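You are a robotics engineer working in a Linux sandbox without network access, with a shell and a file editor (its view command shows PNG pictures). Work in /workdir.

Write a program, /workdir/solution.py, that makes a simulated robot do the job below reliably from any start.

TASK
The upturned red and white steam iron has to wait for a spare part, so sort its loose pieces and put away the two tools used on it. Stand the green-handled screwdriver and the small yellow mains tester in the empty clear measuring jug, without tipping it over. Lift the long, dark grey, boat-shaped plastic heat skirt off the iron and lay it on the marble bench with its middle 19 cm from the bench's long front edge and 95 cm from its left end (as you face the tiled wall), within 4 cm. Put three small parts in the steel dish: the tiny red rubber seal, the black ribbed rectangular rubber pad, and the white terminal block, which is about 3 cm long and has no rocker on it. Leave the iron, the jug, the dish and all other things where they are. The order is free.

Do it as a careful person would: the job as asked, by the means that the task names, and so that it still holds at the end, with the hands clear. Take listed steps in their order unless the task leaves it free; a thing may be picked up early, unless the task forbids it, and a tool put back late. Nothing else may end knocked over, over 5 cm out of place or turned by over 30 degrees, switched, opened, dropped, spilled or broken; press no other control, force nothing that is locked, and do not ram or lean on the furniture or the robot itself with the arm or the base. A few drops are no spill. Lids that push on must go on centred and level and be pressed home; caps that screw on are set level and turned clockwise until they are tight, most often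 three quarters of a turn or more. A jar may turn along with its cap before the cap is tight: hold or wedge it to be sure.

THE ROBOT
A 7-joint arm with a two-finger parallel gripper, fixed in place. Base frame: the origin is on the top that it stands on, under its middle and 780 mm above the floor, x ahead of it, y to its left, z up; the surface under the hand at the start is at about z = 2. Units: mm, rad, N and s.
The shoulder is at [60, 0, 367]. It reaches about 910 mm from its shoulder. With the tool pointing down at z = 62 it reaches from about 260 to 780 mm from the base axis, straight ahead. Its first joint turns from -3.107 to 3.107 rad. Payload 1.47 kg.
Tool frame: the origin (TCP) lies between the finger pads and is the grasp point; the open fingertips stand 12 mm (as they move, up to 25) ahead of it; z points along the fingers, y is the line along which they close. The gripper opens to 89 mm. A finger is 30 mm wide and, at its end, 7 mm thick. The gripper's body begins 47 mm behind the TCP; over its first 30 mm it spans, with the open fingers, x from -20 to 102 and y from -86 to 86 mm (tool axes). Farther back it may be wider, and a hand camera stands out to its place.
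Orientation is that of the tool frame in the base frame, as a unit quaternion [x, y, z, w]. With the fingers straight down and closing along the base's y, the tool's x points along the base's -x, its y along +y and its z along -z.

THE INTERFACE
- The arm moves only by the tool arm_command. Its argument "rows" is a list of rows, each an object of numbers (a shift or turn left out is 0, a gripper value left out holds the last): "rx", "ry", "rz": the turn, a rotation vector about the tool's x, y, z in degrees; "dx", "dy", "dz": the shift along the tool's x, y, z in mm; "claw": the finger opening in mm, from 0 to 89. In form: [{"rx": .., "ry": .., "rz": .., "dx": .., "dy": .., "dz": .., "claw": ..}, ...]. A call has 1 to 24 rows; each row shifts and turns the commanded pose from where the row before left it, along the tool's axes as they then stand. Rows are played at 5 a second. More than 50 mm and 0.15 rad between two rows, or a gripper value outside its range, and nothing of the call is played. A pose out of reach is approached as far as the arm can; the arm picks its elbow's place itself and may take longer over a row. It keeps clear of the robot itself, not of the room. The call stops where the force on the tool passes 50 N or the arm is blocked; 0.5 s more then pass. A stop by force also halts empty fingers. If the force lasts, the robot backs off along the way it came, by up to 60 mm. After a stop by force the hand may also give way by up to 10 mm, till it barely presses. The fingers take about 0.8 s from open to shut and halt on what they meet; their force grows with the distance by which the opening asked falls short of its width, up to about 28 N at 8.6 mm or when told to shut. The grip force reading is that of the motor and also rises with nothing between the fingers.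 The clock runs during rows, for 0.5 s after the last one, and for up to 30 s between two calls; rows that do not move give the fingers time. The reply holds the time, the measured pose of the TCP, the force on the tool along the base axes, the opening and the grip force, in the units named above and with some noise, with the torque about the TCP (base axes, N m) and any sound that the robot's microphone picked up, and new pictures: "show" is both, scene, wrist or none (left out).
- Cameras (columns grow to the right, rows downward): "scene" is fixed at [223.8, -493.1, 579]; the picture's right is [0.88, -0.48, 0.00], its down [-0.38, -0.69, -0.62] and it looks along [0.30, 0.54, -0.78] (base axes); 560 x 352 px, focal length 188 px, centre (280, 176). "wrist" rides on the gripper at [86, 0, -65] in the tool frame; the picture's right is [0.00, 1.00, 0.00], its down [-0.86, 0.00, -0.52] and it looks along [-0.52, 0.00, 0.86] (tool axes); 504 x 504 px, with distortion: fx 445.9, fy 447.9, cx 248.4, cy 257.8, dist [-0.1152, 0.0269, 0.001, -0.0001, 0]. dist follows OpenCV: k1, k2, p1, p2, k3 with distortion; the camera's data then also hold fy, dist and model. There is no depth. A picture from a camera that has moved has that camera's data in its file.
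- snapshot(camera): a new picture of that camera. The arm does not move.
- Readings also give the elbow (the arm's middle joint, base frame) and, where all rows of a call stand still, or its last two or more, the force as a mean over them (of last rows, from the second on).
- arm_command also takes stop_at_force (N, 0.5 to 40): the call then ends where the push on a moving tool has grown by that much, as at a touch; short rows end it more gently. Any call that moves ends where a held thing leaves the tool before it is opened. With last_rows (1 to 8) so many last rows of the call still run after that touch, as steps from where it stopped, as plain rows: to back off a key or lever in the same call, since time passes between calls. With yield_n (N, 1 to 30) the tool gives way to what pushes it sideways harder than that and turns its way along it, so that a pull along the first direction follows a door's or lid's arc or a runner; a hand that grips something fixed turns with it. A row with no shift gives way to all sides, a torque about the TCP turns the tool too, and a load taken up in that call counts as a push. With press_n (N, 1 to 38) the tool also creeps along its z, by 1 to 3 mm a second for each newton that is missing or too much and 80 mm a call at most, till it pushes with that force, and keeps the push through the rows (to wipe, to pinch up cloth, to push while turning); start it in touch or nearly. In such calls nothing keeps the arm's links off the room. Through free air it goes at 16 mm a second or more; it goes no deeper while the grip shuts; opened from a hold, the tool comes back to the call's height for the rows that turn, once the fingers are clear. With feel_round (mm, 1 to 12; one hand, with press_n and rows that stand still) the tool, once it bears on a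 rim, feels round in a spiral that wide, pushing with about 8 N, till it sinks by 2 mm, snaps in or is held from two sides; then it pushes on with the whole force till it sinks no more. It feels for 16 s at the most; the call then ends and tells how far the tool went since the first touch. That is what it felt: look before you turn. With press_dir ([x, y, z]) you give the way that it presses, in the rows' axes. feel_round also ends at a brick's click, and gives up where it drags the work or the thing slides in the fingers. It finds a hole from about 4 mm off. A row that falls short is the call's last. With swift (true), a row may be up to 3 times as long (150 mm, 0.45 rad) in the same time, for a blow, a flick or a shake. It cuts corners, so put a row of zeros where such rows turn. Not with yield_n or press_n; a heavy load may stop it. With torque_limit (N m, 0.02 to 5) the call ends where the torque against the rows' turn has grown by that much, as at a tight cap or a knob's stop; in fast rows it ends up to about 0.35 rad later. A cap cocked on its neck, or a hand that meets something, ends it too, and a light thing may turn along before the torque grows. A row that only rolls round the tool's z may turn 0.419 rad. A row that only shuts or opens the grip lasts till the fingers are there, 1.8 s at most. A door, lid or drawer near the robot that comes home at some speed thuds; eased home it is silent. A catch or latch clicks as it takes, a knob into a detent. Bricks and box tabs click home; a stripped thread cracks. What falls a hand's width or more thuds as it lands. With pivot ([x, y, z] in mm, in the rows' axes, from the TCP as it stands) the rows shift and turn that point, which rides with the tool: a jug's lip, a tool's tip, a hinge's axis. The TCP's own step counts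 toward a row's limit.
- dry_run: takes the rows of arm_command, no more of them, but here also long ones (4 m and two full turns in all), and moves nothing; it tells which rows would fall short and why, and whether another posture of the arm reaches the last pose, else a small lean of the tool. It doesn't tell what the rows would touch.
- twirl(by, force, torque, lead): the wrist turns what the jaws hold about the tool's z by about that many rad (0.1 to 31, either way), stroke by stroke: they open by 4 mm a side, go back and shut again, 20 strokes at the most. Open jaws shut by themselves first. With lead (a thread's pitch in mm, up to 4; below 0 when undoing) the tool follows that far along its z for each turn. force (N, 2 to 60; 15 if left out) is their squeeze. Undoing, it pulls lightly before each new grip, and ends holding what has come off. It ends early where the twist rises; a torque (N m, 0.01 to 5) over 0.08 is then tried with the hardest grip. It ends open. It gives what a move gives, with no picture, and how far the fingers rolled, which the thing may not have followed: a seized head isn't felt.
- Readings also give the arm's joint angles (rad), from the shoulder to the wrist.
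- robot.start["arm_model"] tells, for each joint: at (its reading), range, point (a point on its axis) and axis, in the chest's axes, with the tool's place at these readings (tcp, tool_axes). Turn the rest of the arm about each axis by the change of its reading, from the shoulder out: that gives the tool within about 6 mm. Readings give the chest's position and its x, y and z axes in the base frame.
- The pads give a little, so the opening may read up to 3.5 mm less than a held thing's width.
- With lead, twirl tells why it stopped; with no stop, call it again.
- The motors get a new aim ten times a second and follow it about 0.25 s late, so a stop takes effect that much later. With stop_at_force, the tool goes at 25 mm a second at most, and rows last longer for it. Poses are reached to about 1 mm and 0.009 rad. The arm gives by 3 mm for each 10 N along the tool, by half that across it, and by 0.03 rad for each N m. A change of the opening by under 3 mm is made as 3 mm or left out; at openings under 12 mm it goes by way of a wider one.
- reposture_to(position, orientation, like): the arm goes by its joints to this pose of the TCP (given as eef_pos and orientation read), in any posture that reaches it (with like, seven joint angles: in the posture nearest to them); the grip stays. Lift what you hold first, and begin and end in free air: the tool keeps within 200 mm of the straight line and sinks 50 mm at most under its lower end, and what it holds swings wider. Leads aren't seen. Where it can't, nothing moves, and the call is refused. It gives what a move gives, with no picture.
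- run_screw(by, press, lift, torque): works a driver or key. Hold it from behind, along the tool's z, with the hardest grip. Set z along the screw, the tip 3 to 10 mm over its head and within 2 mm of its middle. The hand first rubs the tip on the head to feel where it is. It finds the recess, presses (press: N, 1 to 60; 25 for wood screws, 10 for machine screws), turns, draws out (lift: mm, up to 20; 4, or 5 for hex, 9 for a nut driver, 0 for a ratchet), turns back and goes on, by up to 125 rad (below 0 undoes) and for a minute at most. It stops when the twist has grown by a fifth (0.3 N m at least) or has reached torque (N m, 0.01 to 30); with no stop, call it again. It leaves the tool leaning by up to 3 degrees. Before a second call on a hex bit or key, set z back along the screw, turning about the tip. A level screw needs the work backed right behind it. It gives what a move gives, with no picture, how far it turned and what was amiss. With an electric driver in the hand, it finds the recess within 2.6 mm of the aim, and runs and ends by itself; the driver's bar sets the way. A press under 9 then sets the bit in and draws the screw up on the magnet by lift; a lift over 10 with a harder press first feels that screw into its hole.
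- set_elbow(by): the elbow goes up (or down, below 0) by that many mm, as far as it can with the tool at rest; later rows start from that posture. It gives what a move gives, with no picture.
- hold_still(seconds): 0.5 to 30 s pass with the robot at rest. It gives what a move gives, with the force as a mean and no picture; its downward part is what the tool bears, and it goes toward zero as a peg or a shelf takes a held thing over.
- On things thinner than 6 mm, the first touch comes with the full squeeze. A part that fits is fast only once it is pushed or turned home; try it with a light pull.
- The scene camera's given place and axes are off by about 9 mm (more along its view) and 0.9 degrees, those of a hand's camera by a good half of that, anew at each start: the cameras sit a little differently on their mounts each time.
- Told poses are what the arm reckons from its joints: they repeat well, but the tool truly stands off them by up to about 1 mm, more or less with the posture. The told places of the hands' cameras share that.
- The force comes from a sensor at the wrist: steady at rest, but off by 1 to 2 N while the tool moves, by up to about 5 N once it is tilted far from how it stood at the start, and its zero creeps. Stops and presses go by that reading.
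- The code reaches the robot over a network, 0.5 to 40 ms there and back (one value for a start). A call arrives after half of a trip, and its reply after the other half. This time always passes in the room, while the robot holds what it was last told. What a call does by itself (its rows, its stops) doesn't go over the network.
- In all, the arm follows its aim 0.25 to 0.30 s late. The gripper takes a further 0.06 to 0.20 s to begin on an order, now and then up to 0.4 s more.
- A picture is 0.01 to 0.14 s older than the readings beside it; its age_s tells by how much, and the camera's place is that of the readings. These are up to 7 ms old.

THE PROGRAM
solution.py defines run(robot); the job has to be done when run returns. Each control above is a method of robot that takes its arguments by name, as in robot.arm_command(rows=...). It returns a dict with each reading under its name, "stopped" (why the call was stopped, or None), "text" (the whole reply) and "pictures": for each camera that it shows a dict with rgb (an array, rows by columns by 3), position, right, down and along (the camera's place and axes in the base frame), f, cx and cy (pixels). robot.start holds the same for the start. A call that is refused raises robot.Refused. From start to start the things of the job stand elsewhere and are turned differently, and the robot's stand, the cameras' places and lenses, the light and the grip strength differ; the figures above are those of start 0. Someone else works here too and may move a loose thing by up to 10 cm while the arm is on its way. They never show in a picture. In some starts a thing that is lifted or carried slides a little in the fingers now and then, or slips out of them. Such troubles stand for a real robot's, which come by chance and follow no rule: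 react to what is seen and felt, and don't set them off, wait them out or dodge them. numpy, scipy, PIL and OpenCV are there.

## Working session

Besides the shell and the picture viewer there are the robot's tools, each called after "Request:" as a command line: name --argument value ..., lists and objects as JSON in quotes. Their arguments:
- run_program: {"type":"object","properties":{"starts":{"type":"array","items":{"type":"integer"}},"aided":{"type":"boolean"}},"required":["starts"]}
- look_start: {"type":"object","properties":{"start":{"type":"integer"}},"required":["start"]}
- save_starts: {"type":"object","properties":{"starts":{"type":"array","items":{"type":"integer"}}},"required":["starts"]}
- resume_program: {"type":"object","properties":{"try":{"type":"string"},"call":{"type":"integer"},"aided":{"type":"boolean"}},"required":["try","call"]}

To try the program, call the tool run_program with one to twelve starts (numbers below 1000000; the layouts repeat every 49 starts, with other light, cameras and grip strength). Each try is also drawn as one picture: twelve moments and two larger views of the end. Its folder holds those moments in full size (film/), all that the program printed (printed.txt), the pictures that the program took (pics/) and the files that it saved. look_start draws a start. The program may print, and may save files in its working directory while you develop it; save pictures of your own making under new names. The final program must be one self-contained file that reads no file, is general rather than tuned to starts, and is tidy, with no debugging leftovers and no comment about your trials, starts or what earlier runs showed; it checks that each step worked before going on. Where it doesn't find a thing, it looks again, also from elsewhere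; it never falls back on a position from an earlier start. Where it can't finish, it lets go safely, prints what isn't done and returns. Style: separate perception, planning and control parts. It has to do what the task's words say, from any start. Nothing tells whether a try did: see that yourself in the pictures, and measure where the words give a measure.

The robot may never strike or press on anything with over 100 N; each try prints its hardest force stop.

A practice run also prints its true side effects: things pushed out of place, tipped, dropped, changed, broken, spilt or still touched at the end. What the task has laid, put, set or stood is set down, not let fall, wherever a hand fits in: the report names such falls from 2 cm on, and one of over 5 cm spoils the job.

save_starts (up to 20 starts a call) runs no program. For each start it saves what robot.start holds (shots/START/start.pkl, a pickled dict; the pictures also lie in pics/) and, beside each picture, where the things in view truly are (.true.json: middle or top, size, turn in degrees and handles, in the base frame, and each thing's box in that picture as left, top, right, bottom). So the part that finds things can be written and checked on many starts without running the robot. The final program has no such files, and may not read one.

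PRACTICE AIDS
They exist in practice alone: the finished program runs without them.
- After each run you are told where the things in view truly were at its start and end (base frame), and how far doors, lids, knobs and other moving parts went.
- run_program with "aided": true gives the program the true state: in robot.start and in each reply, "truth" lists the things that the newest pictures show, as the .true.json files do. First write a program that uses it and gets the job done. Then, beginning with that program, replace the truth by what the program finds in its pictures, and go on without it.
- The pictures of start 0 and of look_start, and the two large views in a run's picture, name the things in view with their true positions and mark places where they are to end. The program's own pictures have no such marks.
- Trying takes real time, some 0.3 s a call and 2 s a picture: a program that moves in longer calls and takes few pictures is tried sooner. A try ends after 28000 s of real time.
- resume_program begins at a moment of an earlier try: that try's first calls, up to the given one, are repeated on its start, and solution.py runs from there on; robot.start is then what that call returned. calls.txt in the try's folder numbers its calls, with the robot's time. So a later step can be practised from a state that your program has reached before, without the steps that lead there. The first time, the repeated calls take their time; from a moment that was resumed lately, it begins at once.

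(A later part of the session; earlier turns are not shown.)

```bash
cd /workdir/dev; ls -la . parts ../runs; wc -l parts/*; cat parts/00_head.py parts/05_models.py
```

```text
.:
total 60
drwxr-xr-x 3 agent agent 4096 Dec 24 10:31 .
drwxr-xr-x 8 agent agent 4096 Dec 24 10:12 ..
-rw-r--r-- 1 agent agent  861 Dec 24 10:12 e1.py
-rw-r--r-- 1 agent agent  905 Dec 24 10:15 e2.py
-rw-r--r-- 1 agent agent  869 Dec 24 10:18 e3.py
-rw-r--r-- 1 agent agent 2382 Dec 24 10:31 e4.py
-rw-r--r-- 1 agent agent 3859 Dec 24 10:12 explib.py
drwxr-xr-x 2 agent agent 4096 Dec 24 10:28 parts
-rw-r--r-- 1 agent agent 1121 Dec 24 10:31 stub.py
-rw-r--r-- 1 agent agent 1696 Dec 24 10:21 t2.py
-rw-r--r-- 1 agent agent 1478 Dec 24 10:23 t3.py
-rw-r--r-- 1 agent agent 1117 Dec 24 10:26 t4.py
-rw-r--r-- 1 agent agent 1790 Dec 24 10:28 t5.py
-rw-r--r-- 1 agent agent 1314 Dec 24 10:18 t_cal.py
-rw-r--r-- 1 agent agent 3230 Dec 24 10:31 util.py

../runs:
total 40
drwxr-xr-x 10 agent agent 4096 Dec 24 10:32 .
drwxr-xr-x  8 agent agent 4096 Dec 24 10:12 ..
drwxr-xr-x  3 agent agent 4096 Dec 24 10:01 002_start1
drwxr-xr-x  4 agent agent 4096 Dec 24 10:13 005_start1
drwxr-xr-x  4 agent agent 4096 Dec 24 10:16 006_start16
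drwxr-xr-x  4 agent agent 4096 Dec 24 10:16 006_start2
drwxr-xr-x  4 agent agent 4096 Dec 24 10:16 006_start6
drwxr-xr-x  4 agent agent 4096 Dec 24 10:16 006_start8
drwxr-xr-x  4 agent agent 4096 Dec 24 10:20 007_start8
drwxr-xr-x  4 agent agent 4096 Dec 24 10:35 008_start0

parts:
total 56
drwxr-xr-x 2 agent agent  4096 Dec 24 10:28 .
drwxr-xr-x 3 agent agent  4096 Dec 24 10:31 ..
-rw-r--r-- 1 agent agent  2335 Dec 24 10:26 00_head.py
-rw-r--r-- 1 agent agent  3892 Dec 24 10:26 05_models.py
-rw-r--r-- 1 agent agent  6461 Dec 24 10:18 10_camera.py
-rw-r--r-- 1 agent agent  9444 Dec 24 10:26 40_kinematics.py
-rw-r--r-- 1 agent agent 12431 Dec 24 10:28 50_plan.py
-rw-r--r-- 1 agent agent  2972 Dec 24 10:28 60_control.py
   89 parts/00_head.py
   92 parts/05_models.py
  142 parts/10_camera.py
  195 parts/40_kinematics.py
  243 parts/50_plan.py
   76 parts/60_control.py
  837 total
"""Tidy up round the upturned steam iron.

The seal, the terminal block and the rubber pad go into the steel dish, the two tools are
stood in the measuring jug, and the heat skirt is laid at a measured place on the bench.

Parts: geometry helpers, perception, planning, control, and the job that ties them together.
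Units are mm, rad and N in the robot's base frame, where the bench top is z = 0.
"""
import itertools
from dataclasses import dataclass, field, replace

import cv2
import numpy as np
from scipy import ndimage, optimize, spatial
from scipy.spatial.transform import Rotation

# ======================================================================================
# Geometry helpers
# ======================================================================================

UP = np.array([0.0, 0.0, 1.0])
DEG = np.pi / 180


def unit(v):
    v = np.asarray(v, float)
    return v / np.linalg.norm(v, axis=-1, keepdims=True)


def turn(rotvec):
    return cv2.Rodrigues(np.asarray(rotvec, float))[0]


def rotvec_of(matrix):
    return Rotation.from_matrix(matrix).as_rotvec()


def heading(angle):
    return np.array([np.cos(angle), np.sin(angle), 0.0])


def bearing(v):
    return float(np.arctan2(v[1], v[0]))


def at_height(p, z):
    return np.array([p[0], p[1], z], float)


def flat_distance(a, b):
    return float(np.hypot(a[0] - b[0], a[1] - b[1]))


def wrap(angle, period=2 * np.pi):
    return (angle + period / 2) % period - period / 2


def frame_from(z, x):
    """Axes (as columns) with the given z, and an x as near to the given one as can be."""
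    z = unit(z)
    x = unit(x - z * np.dot(x, z))
    return np.column_stack([x, np.cross(z, x), z])


@dataclass
class Pose:
    p: np.ndarray
    R: np.ndarray

    def __call__(self, points):
        return np.asarray(points, float) @ self.R.T + self.p

    def __mul__(self, other):
        return Pose(self(other.p), self.R @ other.R)

    def inverse(self):
        return Pose(-self.R.T @ self.p, self.R.T)

    def shifted(self, by):
        return Pose(self.p + by, self.R)

    def toward(self, other, share):
        step = rotvec_of(self.R.T @ other.R) * share
        return Pose(self.p + (other.p - self.p) * share, self.R @ turn(step))

    def angle_to(self, other):
        return float(np.linalg.norm(rotvec_of(self.R.T @ other.R)))


# ======================================================================================
# The hand and the things of the job, as shapes in their own frames
# ======================================================================================

HAND_CAMERA = Pose(np.array([86.0, 0.0, -65.0]), frame_from([-0.516, 0, 0.8566], [0, 1.0, 0]))
FINGER_WIDTH = 30.0
WIDE_OPEN = 89.0
MAT_TOP = 2.0


def fingertip_reach(opening):
    """How far the fingertips stand ahead of the TCP; they swing forward as they close."""
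    return float(np.interp(opening, [0, 15, 30, 45, 60, 75, 89], [25, 25, 24.3, 22.8, 20.4, 16.8, 12]))


def box(x, y, z):
    """A box from its spans along the three axes: (pose of its middle, half sizes)."""
    spans = np.array([x, y, z], float)
    return Pose(spans.mean(1), np.eye(3)), np.abs(spans[:, 1] - spans[:, 0]) / 2


def finger_boxes(opening):
    tip, half = fingertip_reach(opening), opening / 2
    return [box((-15, 15), (side * half, side * (half + thick)), (tip - back, tip - front))
            for side in (-1, 1) for thick, front, back in ((7, 0, 10), (13, 10, 46))]


def palm_boxes(opening):
    knuckle = 56 + opening / 3
    slant = turn([0, -31 * DEG, 0])
    return [box((-10, 10), (-opening / 2 - 28, opening / 2 + 28), (-36, fingertip_reach(opening) - 48)),
            box((-9, 9), (-knuckle, knuckle), (-60 - opening / 3, -34 - opening / 6)),
            box((-26, 26), (-49, 49), (-85, -47)),
            box((-38, 38), (-52, 52), (-185, -85)),
            box((-58, -30), (-18, 18), (-122, -82)),
            (Pose(np.array([89.0, 0, -83]), slant), np.array([15.0, 22, 15])),
            box((30, 80), (-12, 12), (-120, -82))]


@dataclass(frozen=True)
class Part:
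    """A small part: a block of this length, width and height, with its origin under its middle."""
    name: str
    size: tuple

    def boxes(self):
        length, width, height = self.size
        return [box((-length / 2, length / 2), (-width / 2, width / 2), (0, height))]


@dataclass(frozen=True)
class Tool:
    """A hand tool along its own x, from the handle's end (the origin) to the tip."""
    name: str
    length: float
    radius: float
    coloured: float
    sections: tuple
    grip_at: float
    leans: tuple

    def boxes(self):
        return [box((a, b), (-r, r), (-r, r)) for a, b, r in self.sections]


SEAL = Part("red rubber seal", (14.0, 14.0, 7.0))
BLOCK = Part("white terminal block", (26.0, 17.0, 11.0))
PAD = Part("black rubber pad", (80.0, 36.0, 12.0))
TESTER = Tool("yellow mains tester", 131.0, 6.7, 106.0, ((0, 80, 7), (80, 131, 3)), 14.0, (45, 50, 40, 35, 30))
SCREWDRIVER = Tool("green screwdriver", 231.0, 14.5, 107.0, ((0, 107, 14), (107, 231, 3)), 45.0,
                   (35, 25, 45, 15, 5, 0))

DISH_RIM, DISH_FLOOR, DISH_HEIGHT = 74.5, 65.0, 42.0
JUG_RIM, JUG_FLOOR, JUG_HEIGHT = 59.5, 47.0, 145.0
JUG_SPOUT, JUG_HANDLE = 73.0, 100.0

# The skirt: origin under the middle of its length, x toward the nose, z up out of its tray.
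SKIRT_OUTLINE = np.array([
    (-121, 0, 5), (-121, 52, 5), (-111, 58, 12), (-95, 61, 12), (-75, 62.5, 12), (-47, 63.5, 12),
    (-27, 63, 12), (0, 61, 5), (25, 55.5, 5), (46, 50, 5), (73, 40, 5), (84, 36, 14), (105, 24.5, 15),
    (122, 13.5, 17), (127.5, 0, 17), (122, -13, 17), (95, -29.5, 15), (74, -40, 14), (45, -51.5, 14),
    (19, -58.5, 14), (0, -61, 14), (-23, -63.5, 14), (-49, -64, 14), (-75, -63.5, 14), (-99, -62, 14),
    (-111, -60, 14), (-121, -53, 5)], float)
SKIRT_RINGS = ((35.3, 2.0, 2, 10.7), (44.0, -12.8, 2, 6.7), (-52.5, 4.5, 2, 8.8), (-70.3, -5.3, 4, 7.5),
               (101.5, 0.3, 6, 10.2), (-88.7, 19.8, 7, 4.0), (-88.7, -20.3, 7, 4.0))
SKIRT_FLOOR = 2.5
SKIRT_BOXES = [box((-127, 20), (-64, 64), (0, 18)), box((20, 75), (-56, 56), (0, 18)),
               box((75, 127), (-38, 38), (0, 20))]

SKIRT_FROM_FRONT, SKIRT_FROM_LEFT, SKIRT_TOLERANCE = 190.0, 950.0, 40.0
```

```bash
cd /workdir/dev; cat parts/10_camera.py parts/40_kinematics.py
```

```text
# ======================================================================================
# Perception: cameras
# ======================================================================================

class Mount:
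    """How the hand camera truly sits, found from features matched between its pictures."""

    def __init__(self):
        self.error = np.zeros(6)
        self.offset = Pose(np.zeros(3), np.eye(3))
        self.seen = []
        self.matches = []
        self.sift = cv2.SIFT_create(900, contrastThreshold=0.02)

    def learn(self, view):
        grey = cv2.cvtColor(view.rgb, cv2.COLOR_RGB2GRAY)
        keys, words = self.sift.detectAndCompute(grey, view.clear.astype(np.uint8))
        if len(keys) < 20:
            return
        rays = view.own_rays([k.pt for k in keys])
        for other, other_rays, other_words in self.seen:
            if np.linalg.norm(view.told.p - other.told.p) < 30:
                continue
            pairs = [(a.queryIdx, a.trainIdx)
                     for a, b in cv2.BFMatcher().knnMatch(words, other_words, k=2)
                     if a.distance < 0.75 * b.distance]
            if len(pairs) >= 8:
                i, j = np.array(pairs).T
                miss = self._ray_miss(self.offset, view, rays[i], other, other_rays[j])
                good = np.flatnonzero(np.abs(miss) < 12)[:120]
                if len(good) >= 8:
                    self.matches.append((view, rays[i[good]], other, other_rays[j[good]]))
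        self.seen.append((view, rays, words))
        if self.matches:
            self._solve()

    @staticmethod
    def _ray_miss(offset, one, one_rays, two, two_rays):
        """By how many pixels matched rays fail to meet."""
        a, b = one.told * offset, two.told * offset
        u, v, base = one_rays @ a.R.T, two_rays @ b.R.T, unit(b.p - a.p)
        bu, bv = np.cross(base, u), np.cross(base, v)
        return one.K[0, 0] * (bu * v).sum(1) / np.sqrt((bu ** 2 + bv ** 2).sum(1))

    def _solve(self):
        spread = np.array([4.0] * 3 + [0.007] * 3)

        def residuals(x, scale):
            offset = Pose(x[:3] * spread[:3], turn(x[3:] * spread[3:]))
            out = [x]
            for match in self.matches:
                miss = self._ray_miss(offset, *match) / scale
                weight = np.sqrt(8 / (8 + len(miss)))
                out.append(2 * scale * weight * np.sign(miss) * np.sqrt(np.log1p(miss ** 2)))
            return np.concatenate(out)

        x = self.error / spread
        for scale in (4.0, 1.0):
            x = optimize.least_squares(residuals, x, args=(scale,), max_nfev=15).x
        self.error = x * spread
        self.offset = Pose(self.error[:3], turn(self.error[3:]))


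class View:
    """One picture with its camera model."""

    def __init__(self, picture, mount=None, opening=89.0):
        self.rgb = np.ascontiguousarray(picture["rgb"])
        axes = np.column_stack([picture["right"], picture["down"], picture["along"]])
        self.told = Pose(np.array(picture["position"], float), Rotation.from_matrix(axes).as_matrix())
        self.K = np.array([[picture["f"], 0, picture["cx"]],
                           [0, picture.get("fy", picture["f"]), picture["cy"]], [0, 0, 1.0]])
        self.dist = np.array(picture.get("dist", np.zeros(5)), float)
        self.mount = mount
        self.clear = np.ones(self.rgb.shape[:2], bool)
        if mount is not None:
            self._hide_fingers(opening)

    def _hide_fingers(self, opening):
        hidden = np.zeros(self.clear.shape, np.uint8)
        tip = fingertip_reach(opening) + 4
        for side in (-1, 1):
            corners = [(x, side * (opening / 2 + y), z) for x in (-20, 20)
                       for y, z in ((-5, tip), (12, tip), (19, tip - 14), (-5, -25), (45, -25))]
            pixels = self._pixels(HAND_CAMERA.inverse()(corners), limit=np.inf)
            cv2.fillConvexPoly(hidden, cv2.convexHull(pixels.round().astype(np.int32)), 1)
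        self.clear = hidden == 0

    @property
    def pose(self):
        return self.told * self.mount.offset if self.mount else self.told

    def _pixels(self, local, limit=1.2):
        depth = np.maximum(local[..., 2], 1e-3)
        x, y = local[..., 0] / depth, local[..., 1] / depth
        r2 = x * x + y * y
        k1, k2, p1, p2, _ = self.dist
        near = np.minimum(r2, 1.2)
        bend = 1 + near * (k1 + near * k2)
        u = self.K[0, 0] * (x * bend + 2 * p1 * x * y + p2 * (r2 + 2 * x * x)) + self.K[0, 2]
        v = self.K[1, 1] * (y * bend + 2 * p2 * x * y + p1 * (r2 + 2 * y * y)) + self.K[1, 2]
        lost = (local[..., 2] < 1) | (r2 > (limit if self.mount else np.inf))
        return np.where(lost[..., None], -1e4, np.stack([u, v], -1))

    def project(self, points):
        return self._pixels(self.pose.inverse()(points))

    def shows(self, points, border=3):
        """Which of the points lie in the picture and not behind a finger."""
        u, v = np.moveaxis(self.project(points), -1, 0)
        rows, cols = self.clear.shape
        inside = (u >= border) & (u < cols - border) & (v >= border) & (v < rows - border)
        return inside & self.clear[np.clip(v, 0, rows - 1).astype(int), np.clip(u, 0, cols - 1).astype(int)]

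    def own_rays(self, pixels):
        pixels = np.asarray(pixels, np.float64).reshape(-1, 1, 2)
        flat = cv2.undistortPoints(pixels, self.K, self.dist).reshape(-1, 2)
        return unit(np.column_stack([flat, np.ones(len(flat))]))

    def rays(self, pixels):
        return self.own_rays(pixels) @ self.pose.R.T

    def on_plane(self, pixels, z):
        """Where the pixels' rays meet the level plane at height z."""
        rays, eye = self.rays(pixels), self.pose.p
        return eye + rays * ((z - eye[2]) / np.minimum(rays[:, 2:], -1e-3))

    def sample(self, image, points):
        pixels = self.project(points).astype(np.float32)
        flat = pixels.ndim == 2
        values = cv2.remap(image, pixels[None] if flat else pixels, None, cv2.INTER_LINEAR,
                           borderMode=cv2.BORDER_REPLICATE)
        return values[0] if flat else values


def meeting_point(eyes, rays):
    """The point nearest to all rays, and the most by which it misses one."""
    across = [np.eye(3) - np.outer(r, r) for r in rays]
    point = np.linalg.lstsq(sum(across), sum(a @ e for a, e in zip(across, eyes)), rcond=None)[0]
    return point, max(np.linalg.norm(a @ (point - e)) for a, e in zip(across, eyes))


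# ======================================================================================
# Planning: the arm's kinematics and what it has to keep clear of
# ======================================================================================

class Kinematics:
    """Forward and inverse kinematics, for many postures at once."""

    def __init__(self, start):
        model = start["arm_model"]
        chest = Pose(np.array(start["chest position"], float), np.array(start["chest axes"], float).T)
        self.rest = np.array(model["at"])
        self.points = chest(model["point"])
        self.axes = unit(model["axis"]) @ chest.R.T
        self.cross = np.array([np.cross(np.eye(3), axis) for axis in self.axes])
        self.tool = chest * Pose(np.array(model["tcp"], float), np.array(model["tool_axes"], float).T)
        self.shoulder = self.points[0]
        self.low, self.high = np.array(model["range"]).T + [[0.15], [-0.15]]
        self.low[3], self.high[3] = 0.66, 2.9        # neither stretched straight nor folded shut
        self.low[5], self.high[5] = -1.2, 2.3        # the hand stays off the forearm

    def forward(self, q):
        """TCP places, tool axes, joint points and joint axes of the postures q (n by 7)."""
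        change = np.atleast_2d(q) - self.rest
        R, t = np.tile(np.eye(3), (len(change), 1, 1)), np.zeros((len(change), 3))
        points, axes = [], []
        for point, axis, K, angle in zip(self.points, self.axes, self.cross, change.T):
            points.append(R @ point + t)
            axes.append(R @ axis)
            R = R @ (np.eye(3) + np.sin(angle)[:, None, None] * K + (1 - np.cos(angle))[:, None, None] * (K @ K))
            t = points[-1] - R @ point
        return R @ self.tool.p + t, R @ self.tool.R, np.stack(points, 1), np.stack(axes, 1)

    def pose(self, q):
        p, R, _, _ = self.forward(q)
        return Pose(p[0], R[0])

    def descend(self, poses, seeds, upright=0.0, steps=40):
        """Damped least squares from the seeds; gives the postures and which of them arrived."""
        goal_p, goal_R = np.array([a.p for a in poses]), np.array([a.R for a in poses])
        q = np.array(np.broadcast_to(seeds, (len(poses), 7)), float)
        for step in range(steps + 1):
            p, R, points, axes = self.forward(q)
            twist = Rotation.from_matrix(goal_R @ R.transpose(0, 2, 1)).as_rotvec()
            error = np.hstack([goal_p - p, 200 * twist])
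            arrived = np.linalg.norm(error, axis=1) < 0.8
            if step == steps or (arrived.all() and not (upright and step < steps // 2)):
                return q, arrived
            J = np.concatenate([np.cross(axes, p[:, None] - points), 200 * axes], 2).transpose(0, 2, 1)
            wish = np.zeros_like(q)
            if step < steps // 2:
                wish[:, 2] = -upright * q[:, 2]
            for _ in range(2):
                gram = J @ J.transpose(0, 2, 1) + 60 * np.eye(6)
                rest = error - (J @ wish[..., None])[..., 0]
                dq = wish + (J.transpose(0, 2, 1) @ np.linalg.solve(gram, rest[..., None]))[..., 0]
                stuck = ((q <= self.low) & (dq < 0)) | ((q >= self.high) & (dq > 0))
                J = J * ~stuck[:, None, :]
            dq *= np.minimum(1, 0.45 / (np.abs(dq).max(1, keepdims=True) + 1e-9))
            q = np.clip(q + dq, self.low, self.high)

    def may_reach(self, pose):
        """A quick test that the wrist can be within the arm's stretch of the shoulder."""
        flange = pose.p - 247 * pose.R[:, 2] - self.shoulder
        along = flange @ pose.R[:, 2]
        return np.hypot(along, np.sqrt(max(flange @ flange - along ** 2, 0)) - 76) < 645

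    def postures(self, poses):
        """For each pose, the elbow-up postures that reach it."""
        found = [[] for _ in poses]
        index = [i for i, pose in enumerate(poses) if self.may_reach(pose)]
        seeds, owners = [], []
        for i in index:
            pose = poses[i]
            azimuth = bearing(pose.p - 200 * pose.R[:, 2] - self.shoulder)
            side = heading(azimuth + np.pi / 2)
            roll = np.arctan2(-pose.R[:, 0] @ side, -pose.R[:, 1] @ side)
            rolls = [roll] if abs(roll) < 2.0 else [2.7, -2.7]
            sway = np.clip(2 * pose.R[:, 2] @ side, -1.2, 1.2)
            for j5, j6, j7 in [(sway, 0.9, r) for r in rolls] + [(-sway, -0.6, r) for r in rolls] + [
                    (np.copysign(2.2, s), 0.7, wrap(roll - np.copysign(2.2, s))) for s in (-1, 1)]:
                seeds.append([azimuth, 0.3, 0, 1.7, j5, j6, j7])
                owners.append(i)
        if seeds:
            solved, arrived = self.descend([poses[i] for i in owners], seeds, upright=0.3)
            for i, q, good in zip(owners, solved, arrived):
                if good and abs(q[2]) < 1.1 and all(np.abs(q - other).max() > 0.3 for other in found[i]):
                    found[i].append(q)
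        return found

    def strain(self, q):
        """How awkward a posture is: near a limit, stretched, or with the elbow or wrist turned over."""
        margin = np.minimum(q - self.low, self.high - q)
        return float(np.sum(np.maximum(0, 1 - margin / 0.3) ** 2) + 0.5 * q[2] ** 2 + 0.08 * q[4] ** 2
                     + 0.5 * max(0.0, 0.3 - q[5]))


def ring(radius, z, spacing=6.0):
    angles = np.linspace(0, 2 * np.pi, max(6, int(2 * np.pi * radius / spacing)), endpoint=False)
    return np.column_stack([radius * np.cos(angles), radius * np.sin(angles), np.full(len(angles), z)])


def box_points(boxes, spacing=8.0):
    """Points all over the faces of the boxes."""
    out = []
    for pose, half in boxes:
        ticks = [np.linspace(-h, h, int(2 * h / spacing) + 2) for h in half]
        grid = np.stack(np.meshgrid(*ticks), -1).reshape(-1, 3)
        out.append(pose(grid[(np.abs(grid) >= half - 1e-6).any(1)]))
    return np.vstack(out)


def placed(pose, boxes):
    return [(pose * own, half) for own, half in boxes]


def gap_to_points(boxes, points):
    """The least distance from any of the boxes to any of the points; below 0 inside a box."""
    gap = np.inf
    if len(points):
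        for pose, half in boxes:
            beyond = np.abs((points - pose.p) @ pose.R) - half
            outside = np.sqrt((np.maximum(beyond, 0) ** 2).sum(1))
            gap = min(gap, float((outside + np.minimum(beyond.max(1), 0)).min()))
    return gap


def lowest(boxes):
    return min(float(pose.p[2] - np.abs(pose.R[2]) @ half) for pose, half in boxes)


def gap_to_segment(a, b, points):
    if not len(points):
        return np.inf
    share = np.clip((points - a) @ (b - a) / ((b - a) @ (b - a)), 0, 1)
    return float(np.sqrt(((points - a - share[:, None] * (b - a)) ** 2).sum(1).min()))


def dish_points(pose):
    return pose(np.vstack([ring(np.interp(z, [0, DISH_HEIGHT], [DISH_FLOOR, DISH_RIM]), z)
                           for z in np.linspace(4, DISH_HEIGHT, 5)]))


def jug_points(pose):
    wall = [ring(np.interp(z, [0, JUG_HEIGHT], [JUG_FLOOR, JUG_RIM]), z) for z in np.linspace(5, JUG_HEIGHT, 11)]
    extras = box_points([box((JUG_RIM, JUG_HANDLE), (-11, 11), (30, 136)),
                         box((-JUG_SPOUT, -JUG_RIM), (-14, 14), (130, JUG_HEIGHT))], 12)
    return pose(np.vstack(wall + [extras]))


def own_stand_points():
    """The robot's base plate and column."""
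    column = [ring(62, z, 20) + [60, 0, 0] for z in range(100, 440, 20)]
    return np.vstack(column + [box_points([box((-125, 150), (-125, 225), (40, 100))], 20)])


class Obstacles:
    """Points that the hand, its load and the arm have to keep clear of."""

    STAND = own_stand_points()
    POST = np.array([-95.0, 180.0])

    def __init__(self, clouds):
        self.points = np.vstack([np.empty((0, 3))] + list(clouds))
        self.tree = spatial.cKDTree(self.points)

    def near(self, centre, radius):
        return self.points[self.tree.query_ball_point(centre, radius)]

    def gap(self, boxes, within=60.0):
        """The boxes' clearance, told up to the given distance."""
        return min([within] + [gap_to_points([b], self.near(b[0].p, np.linalg.norm(b[1]) + within)) for b in boxes])

    def hand_gap(self, pose, opening, load=(), within=30.0):
        """Clearance of the hand and its load; for the palm also that from the bench and the stand."""
        palm = placed(pose, palm_boxes(opening))
        front = placed(pose, finger_boxes(opening) + list(load))
        gap = min(self.gap(palm + front, within), lowest(palm) - 8)
        if np.hypot(pose.p[0], pose.p[1]) < 520:
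            gap = min(gap, gap_to_points(palm + front, self.STAND) - 14)
        return gap

    def arm_gap(self, kinematics, q):
        """Clearance of the wrist and forearm from the things and the stand, and of the elbow from the post."""
        p, R, joints, _ = (a[0] for a in kinematics.forward(q))
        elbow, wrist, flange, back = joints[3], joints[4], joints[6], p - 255 * R[:, 2]
        points = self.near(wrist, 300)
        forearm = wrist + 0.6 * (elbow - wrist)
        links = ((flange, back, 42), (back, wrist, 48), (wrist, forearm, 55))
        gaps = [gap_to_segment(a, b, points) - r for a, b, r in links]
        gaps += [gap_to_segment(a, b, self.STAND) - r - 25 for a, b, r in links[:2]]
        gaps += [min(a[2], b[2]) - r - 10 for a, b, r in links]
        gaps += [flat_distance(joint, self.POST) - 145 for joint in (joints[2], elbow, wrist)]
        return min(gaps)
```

```bash
cd /workdir/dev; cat parts/50_plan.py parts/60_control.py
```

```text
# ======================================================================================
# Planning: views, grasps, set-downs and the routes between them
# ======================================================================================

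TIP_CLEARANCE = 1.0


@dataclass
class Reach:
    """A straight move of the hand from `hover` to `pose`, and the posture at its start."""
    cost: float
    pose: Pose
    hover: Pose
    opening: float
    width: float = 0.0
    load: list = field(default_factory=list)
    away: Pose = None
    q: np.ndarray = None


def pinch_pose(centre, closing, tilt, ground, height, width, opening, roll=0.0):
    """The hand with its lowest fingertip corner just over the ground and `centre` between the pads.

    A positive tilt points the fingers toward the camera's side, which raises the camera.
    """
    forward = np.cross(closing, -UP)
    R = frame_from(np.sin(tilt) * forward - np.cos(tilt) * UP, forward)
    sign, slant = (1.0 if tilt >= 0 else -1.0), max(abs(tilt), 1e-4)
    over = height - TIP_CLEARANCE
    far = min(over / np.tan(slant), FINGER_WIDTH / np.cos(slant) - over * np.tan(slant))
    corner = at_height(centre, ground + TIP_CLEARANCE) - sign * forward * (far - over * np.tan(slant)) / 2
    pose = Pose(corner - R @ [-sign * FINGER_WIDTH / 2, 0, fingertip_reach(width)], R)
    pivot, rolled = at_height(centre, ground + height / 2), turn(forward * roll)
    pose = Pose(pivot + rolled @ (pose.p - pivot), rolled @ R)
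    bottom = lowest(placed(pose, finger_boxes(width) + finger_boxes(opening)))
    return pose.shifted(UP * (ground + TIP_CLEARANCE - bottom))


def backed_off(pose, distance):
    return pose.shifted(-distance * pose.R[:, 2])


def part_grasps(part, pose, size=None):
    """Ways to pinch a small part that lies at the pose, each with how little it is liked."""
    length, width, height = size or part.size
    yaw, ground = bearing(pose.R[:, 0]), pose.p[2]
    if length - width < 3:
        ways = [(0.0, yaw + a * DEG, length, 0.0) for a in range(0, 180, 15)]
    else:
        ways = [(0.0, yaw + np.pi / 2, width, 0.0), (0.6 if length < 50 else 3.0, yaw, length, 0.0)]
        ways += [(1.5, yaw + np.pi / 2 + a * DEG, width + 7, 0.0) for a in (-14, 14)]
        if length > 50:
            ways += [(cost + 0.8, angle, span, slide) for cost, angle, span, _ in ways if span < 50
                     for slide in (-18, 18)]
    rolls = (0, -4, 4, -8, 8) if length > 50 else (0, -6, 6)
    tilts = range(-48, 49, 8) if height > 9 else range(-32, 33, 8)
    out = []
    for (cost, angle, span, slide), flip, tilt, roll, (tight, spare) in itertools.product(
            ways, (0, np.pi), tilts, rolls, ((0.0, 22), (1.0, 11))):
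        if span * abs(np.sin(roll * DEG)) > 0.45 * height:
            continue
        opening = min(WIDE_OPEN, span + spare)
        hand = pinch_pose(pose([slide, 0, 0]), heading(angle + flip), tilt * DEG, ground, 0.85 * height,
                          span, opening, roll * DEG)
        out.append(Reach(cost + tight + (tilt / 24) ** 2 + abs(roll) / 4, hand, backed_off(hand, 75), opening,
                         span if abs(np.sin(2 * (angle - yaw))) < 0.1 or length - width < 3 else width))
    return out


def tool_grasps(tool, pose):
    """Ways to take a lying tool by its handle with the fingers slanted toward its tip."""
    along = unit(at_height(pose.R[:, 0], 0))
    ground, width = pose.p[2] - tool.radius, 2 * tool.radius
    out = []
    for (rank, lean), side, (tight, spare) in itertools.product(enumerate(tool.leans), (1, -1), ((0, 22), (1, 12))):
        hand = pinch_pose(pose([tool.grip_at, 0, 0]), side * np.cross(along, UP), side * max(lean, 0.1) * DEG,
                          ground, tool.radius, width, width + spare)
        out.append(Reach(0.4 * rank + tight + (side < 0) * 0.8, hand, backed_off(hand, 75), width + spare, width))
    return out


def skirt_grasps(pose):
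    """Ways to pinch the skirt's tall side wall, near the balance point."""
    out = []
    for (cost, x), flip, tilt in itertools.product(((0, -12.0), (0.6, -33.0), (1.2, 9.0)), (1, -1), (0, -8, 8)):
        wall = SKIRT_OUTLINE[SKIRT_OUTLINE[:, 1] < -20][::-1]
        before, here, after = np.interp([x - 12, x, x + 12], wall[:, 0], wall[:, 1])
        normal = unit([-(after - before) / 24, 1, 0])
        hand = pose * pinch_pose([x, here + 4.5], flip * normal, tilt * DEG, SKIRT_FLOOR + 1, 10, 6, 28)
        out.append(Reach(cost + abs(tilt) / 6, hand, backed_off(hand, 75), 28.0, 5.0))
    return out


def dish_set_downs(part, held, width, dish, taken, size=None):
    """Ways to set a held part on the dish's floor, off the `taken` points and with room left for the rest."""
    load = placed(held, Part(part.name, size or part.size).boxes())
    corners = box_points(Part(part.name, size or part.size).boxes(), 40)
    spots = [(0.0, 0.0)] + [(r, a * DEG) for r in (20, 34) for a in range(0, 360, 45)]
    out = []
    for (r, angle), yaw in itertools.product(spots, np.arange(0, 360, 30) * DEG):
        goal = Pose(dish.p + r * heading(angle) + 1.5 * UP, turn(UP * yaw))
        hand = goal * held.inverse()
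        spread = np.hypot(*(goal(corners) - dish.p).T[:2]).max()
        if spread > DISH_FLOOR - 4:
            continue
        front = placed(hand, finger_boxes(min(WIDE_OPEN, width + 9)) + load)
        crowd = max(0.0, 10 - gap_to_points(front, taken)) / 2
        out.append(Reach(crowd + abs(r - 20) / 40, hand, hand.shifted(UP * (DISH_HEIGHT + 9)),
                         min(WIDE_OPEN, width + 9), width, load))
    return out


def jug_set_downs(tool, held, jug):
    """Ways to stand a held tool tip down on the jug's floor, leaning toward the wall that will carry it."""
    load = placed(held, tool.boxes())
    tall = tool.length > JUG_HEIGHT
    out = []
    for (rank, (foot, top)), azimuth, spin in itertools.product(
            enumerate(((-6, 37), (-20, 37), (6, 37)) if tall else ((-2, 28), (-10, 20), (-18, 28), (-12, 8))),
            np.arange(0, 360, 30) * DEG, np.arange(0, 360, 20) * DEG):
        way = heading(azimuth)
        up = unit(way * (top - foot) + UP * min(JUG_HEIGHT, tool.length))
        tip = jug.p + way * foot + 4 * UP
        axes = np.roll(frame_from(-up, heading(spin)), 1, axis=1)
        hand = Pose(tip + up * tool.length, axes) * held.inverse()
        if hand.R[2, 2] > 0.1:
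            continue
        off_lean = 1 - way @ unit(at_height(hand.R[:, 2], 0) + 1e-6)
        toward_handle = max(0.0, way @ jug.R[:, 0]) if tall else 0.0
        out.append(Reach(0.4 * rank + 0.5 * off_lean + 0.3 * toward_handle, hand, hand.shifted(UP * (JUG_HEIGHT + 14)),
                         2 * tool.radius + 11, 2 * tool.radius, load, hand.shifted(-45 * hand.R[:, 2] + 25 * UP)))
    return out


def skirt_set_downs(held, bench):
    """Ways to lay the held skirt along the bench with its middle on the asked place."""
    load = placed(held, SKIRT_BOXES)
    out = []
    for back, flip, skew in itertools.product((4, 12, 22), (0, np.pi), (0, -6, 6)):
        goal = bench * Pose(np.array([SKIRT_FROM_LEFT, SKIRT_FROM_FRONT - back, 0.5]), turn(UP * (flip + skew * DEG)))
        hand = goal * held.inverse()
        reach_in = bench.inverse()(goal(SKIRT_OUTLINE))[:, 1].max() - SKIRT_FROM_FRONT
        out.append(Reach(back / 10 + max(0.0, reach_in - 60) / 4, hand, hand.shifted(60 * UP), 22.0, 5.0, load))
    return out


def camera_poses(target, distance, toward, leans=(0, 12, 24, 36), rolls=range(0, 360, 30), load=()):
    """Ways to aim the hand camera at the target, from above or leaning along the level direction `toward`."""
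    out = []
    for (rank, lean), roll in itertools.product(enumerate(leans), rolls):
        along = np.sin(lean * DEG) * toward - np.cos(lean * DEG) * UP
        camera = Pose(target - distance * along, frame_from(along, heading(bearing(toward) + (roll - 90) * DEG)))
        hand = camera * HAND_CAMERA.inverse()
        out.append(Reach(0.9 * rank, hand, hand, WIDE_OPEN, load=list(load)))
    return out


class Planner:
    """Picks among ways of reaching something, and finds a clear route there."""

    def __init__(self, kinematics):
        self.kinematics = kinematics

    @staticmethod
    def travel(a, b):
        return float(np.abs(a - b) @ [0.5, 0.3, 0.3, 0.3, 0.35, 0.25, 0.2])

    def choose(self, ways, obstacles, q_now, need=3.0, wish=12.0, most=3):
        """The best few ways that the arm can follow with at least the needed clearance."""
        ways = sorted((w for w in ways if self.kinematics.may_reach(w.pose)), key=lambda w: w.cost)
        good = []
        while ways and not (len(good) >= most and ways[0].cost > good[0].cost - 0.8):
            batch = []
            while ways and len(batch) < 40:
                way = ways.pop(0)
                gap = self._hand_gap(way, obstacles, need, wish)
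                if gap >= need:
                    batch.append(replace(way, cost=way.cost + 3 * (1 - gap / wish) ** 2))
            good = sorted(good + self._with_postures(batch, obstacles, q_now), key=lambda w: w.cost)
        return good[:most]

    @staticmethod
    def _hand_gap(way, obstacles, need, wish):
        steps = int(np.linalg.norm(way.hover.p - way.pose.p) / 18) + 1
        gap = wish
        for share in np.linspace(0, 1, steps):
            gap = min(gap, obstacles.hand_gap(way.pose.toward(way.hover, share), way.opening, way.load, wish))
            if gap < need:
                return gap
        if way.away is not None:
            gap = min(gap, obstacles.hand_gap(way.away, way.opening, (), wish))
        return gap

    def _with_postures(self, ways, obstacles, q_now):
        kinematics = self.kinematics
        pairs = [(way, q) for way, found in zip(ways, kinematics.postures([w.pose for w in ways])) for q in found]
        if not pairs:
            return []
        hovering, arrived = kinematics.descend([way.hover for way, _ in pairs], [q for _, q in pairs])
        out = []
        for (way, q), above, good in zip(pairs, hovering, arrived):
            if good and np.abs(above - q).max() < 1.0 and min(
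                    obstacles.arm_gap(kinematics, q), obstacles.arm_gap(kinematics, above)) > 5:
                strain = max(kinematics.strain(q), kinematics.strain(above))
                out.append(replace(way, q=above, cost=way.cost + strain + 0.5 * self.travel(q_now, above)))
        return out

    def route(self, start, goal, obstacles, opening, load=(), margin=14.0):
        """Postures from start to goal between which the arm may go by its joints, or None."""
        def gap(q):
            pose = self.kinematics.pose(q)
            floor = lowest(placed(pose, finger_boxes(opening) + list(load)))
            return min(obstacles.hand_gap(pose, opening, load, margin), obstacles.arm_gap(self.kinematics, q) + 8, floor)

        firsts, lasts = [start] + self._raised(start), [goal] + self._raised(goal)
        least = min(margin, gap(start) - 2, gap(goal) - 2)
        verdicts = {}

        def clear(a, b):
            if (id(a), id(b)) not in verdicts:
                shares = np.linspace(0, 1, int(np.abs(a - b).max() / 0.06) + 2)
                shares = shares[np.argsort(np.abs(shares - 0.5))]
                verdicts[id(a), id(b)] = all(gap(a + (b - a) * s) >= least for s in shares)
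            return verdicts[id(a), id(b)]

        for i, j in sorted(itertools.product(range(len(firsts)), range(len(lasts))), key=lambda ij: (max(ij), sum(ij))):
            stops = [start] + [firsts[i]] * (i > 0) + [lasts[j]] * (j > 0) + [goal]
            if all(clear(a, b) for a, b in zip(stops, stops[1:])):
                return stops
        return None

    def _raised(self, q):
        """The posture with the hand ever higher, and at last drawn in over the arm's own middle reach."""
        pose = self.kinematics.pose(q)
        outward = unit(at_height(pose.p - self.kinematics.shoulder, 0))
        middle = np.sign(480 - flat_distance(pose.p, self.kinematics.shoulder)) * outward
        poses = [pose.shifted(rise * (UP + 0.2 * middle)) for rise in (35, 80, 140, 220)]
        raised, arrived = self.kinematics.descend(poses, q)
        high = np.array([q[0] + q[2], -0.1, 0, 1.7, 0, 1.3, np.clip(q[6] + q[4], self.kinematics.low[6],
                                                                      self.kinematics.high[6])])
        return list(raised[arrived]) + [high]


# ======================================================================================
# Control
# ======================================================================================

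class Setback(Exception):
    """A step did not work; the job looks again and tries anew."""


class Arm:
    """Moves the arm and the fingers, and keeps the newest readings."""

    def __init__(self, robot):
        self.robot = robot
        self.reading = robot.start

    @property
    def pose(self):
        return Pose(np.array(self.reading["eef_pos"], float), Rotation.from_quat(self.reading["orientation"]).as_matrix())

    @property
    def q(self):
        return np.array(self.reading["joint angles"], float)

    @property
    def opening(self):
        return float(self.reading["grip_width"])

    def _note(self, reply):
        self.reading = reply
        return reply["stopped"]

    def glide(self, goal, speed=150.0, guard=None):
        """Move the hand in a straight line; gives why it ended early, or None."""
        start = self.pose
        count = int(max(np.linalg.norm(goal.p - start.p) / (speed / 5), start.angle_to(goal) / 0.1)) + 1
        spin = rotvec_of(start.R.T @ goal.R) / count / DEG
        rows = []
        for i in range(count):
            shift = start.toward(goal, i / count).R.T @ (goal.p - start.p) / count
            rows.append(dict(zip(("dx", "dy", "dz", "rx", "ry", "rz"), map(float, [*shift, *spin]))))
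        options = {"stop_at_force": guard} if guard else {}
        for first in range(0, count, 24):
            stop = self._note(self.robot.arm_command(rows=rows[first:first + 24], **options))
            if stop:
                return stop
        return None

    def follow(self, kinematics, route, stride=0.8):
        """Go by the joints through the route's postures, in short legs so that the arm keeps to it."""
        for a, b in zip(route, route[1:]):
            count = int(np.abs(b - a).max() / stride) + 1
            for i in range(1, count + 1):
                q = a + (b - a) * i / count
                pose = kinematics.pose(q)
                try:
                    stop = self._note(self.robot.reposture_to(
                        position=pose.p.tolist(), orientation=Rotation.from_matrix(pose.R).as_quat().tolist(),
                        like=q.tolist()))
                except self.robot.Refused as refusal:
                    return f"refused: {refusal}"
                if stop:
                    return stop
        return None

    def grip(self, opening):
        self._note(self.robot.arm_command(rows=[{"claw": float(np.clip(opening, 0, WIDE_OPEN))}]))

    def weigh(self):
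        """The mean force on the hand at rest."""
        self._note(self.robot.hold_still(seconds=0.6))
        return np.array(self.reading.get("mean force", self.reading["force"]), float)

    def picture(self, camera="wrist"):
        return self.robot.snapshot(camera=camera)["pictures"][camera]
```

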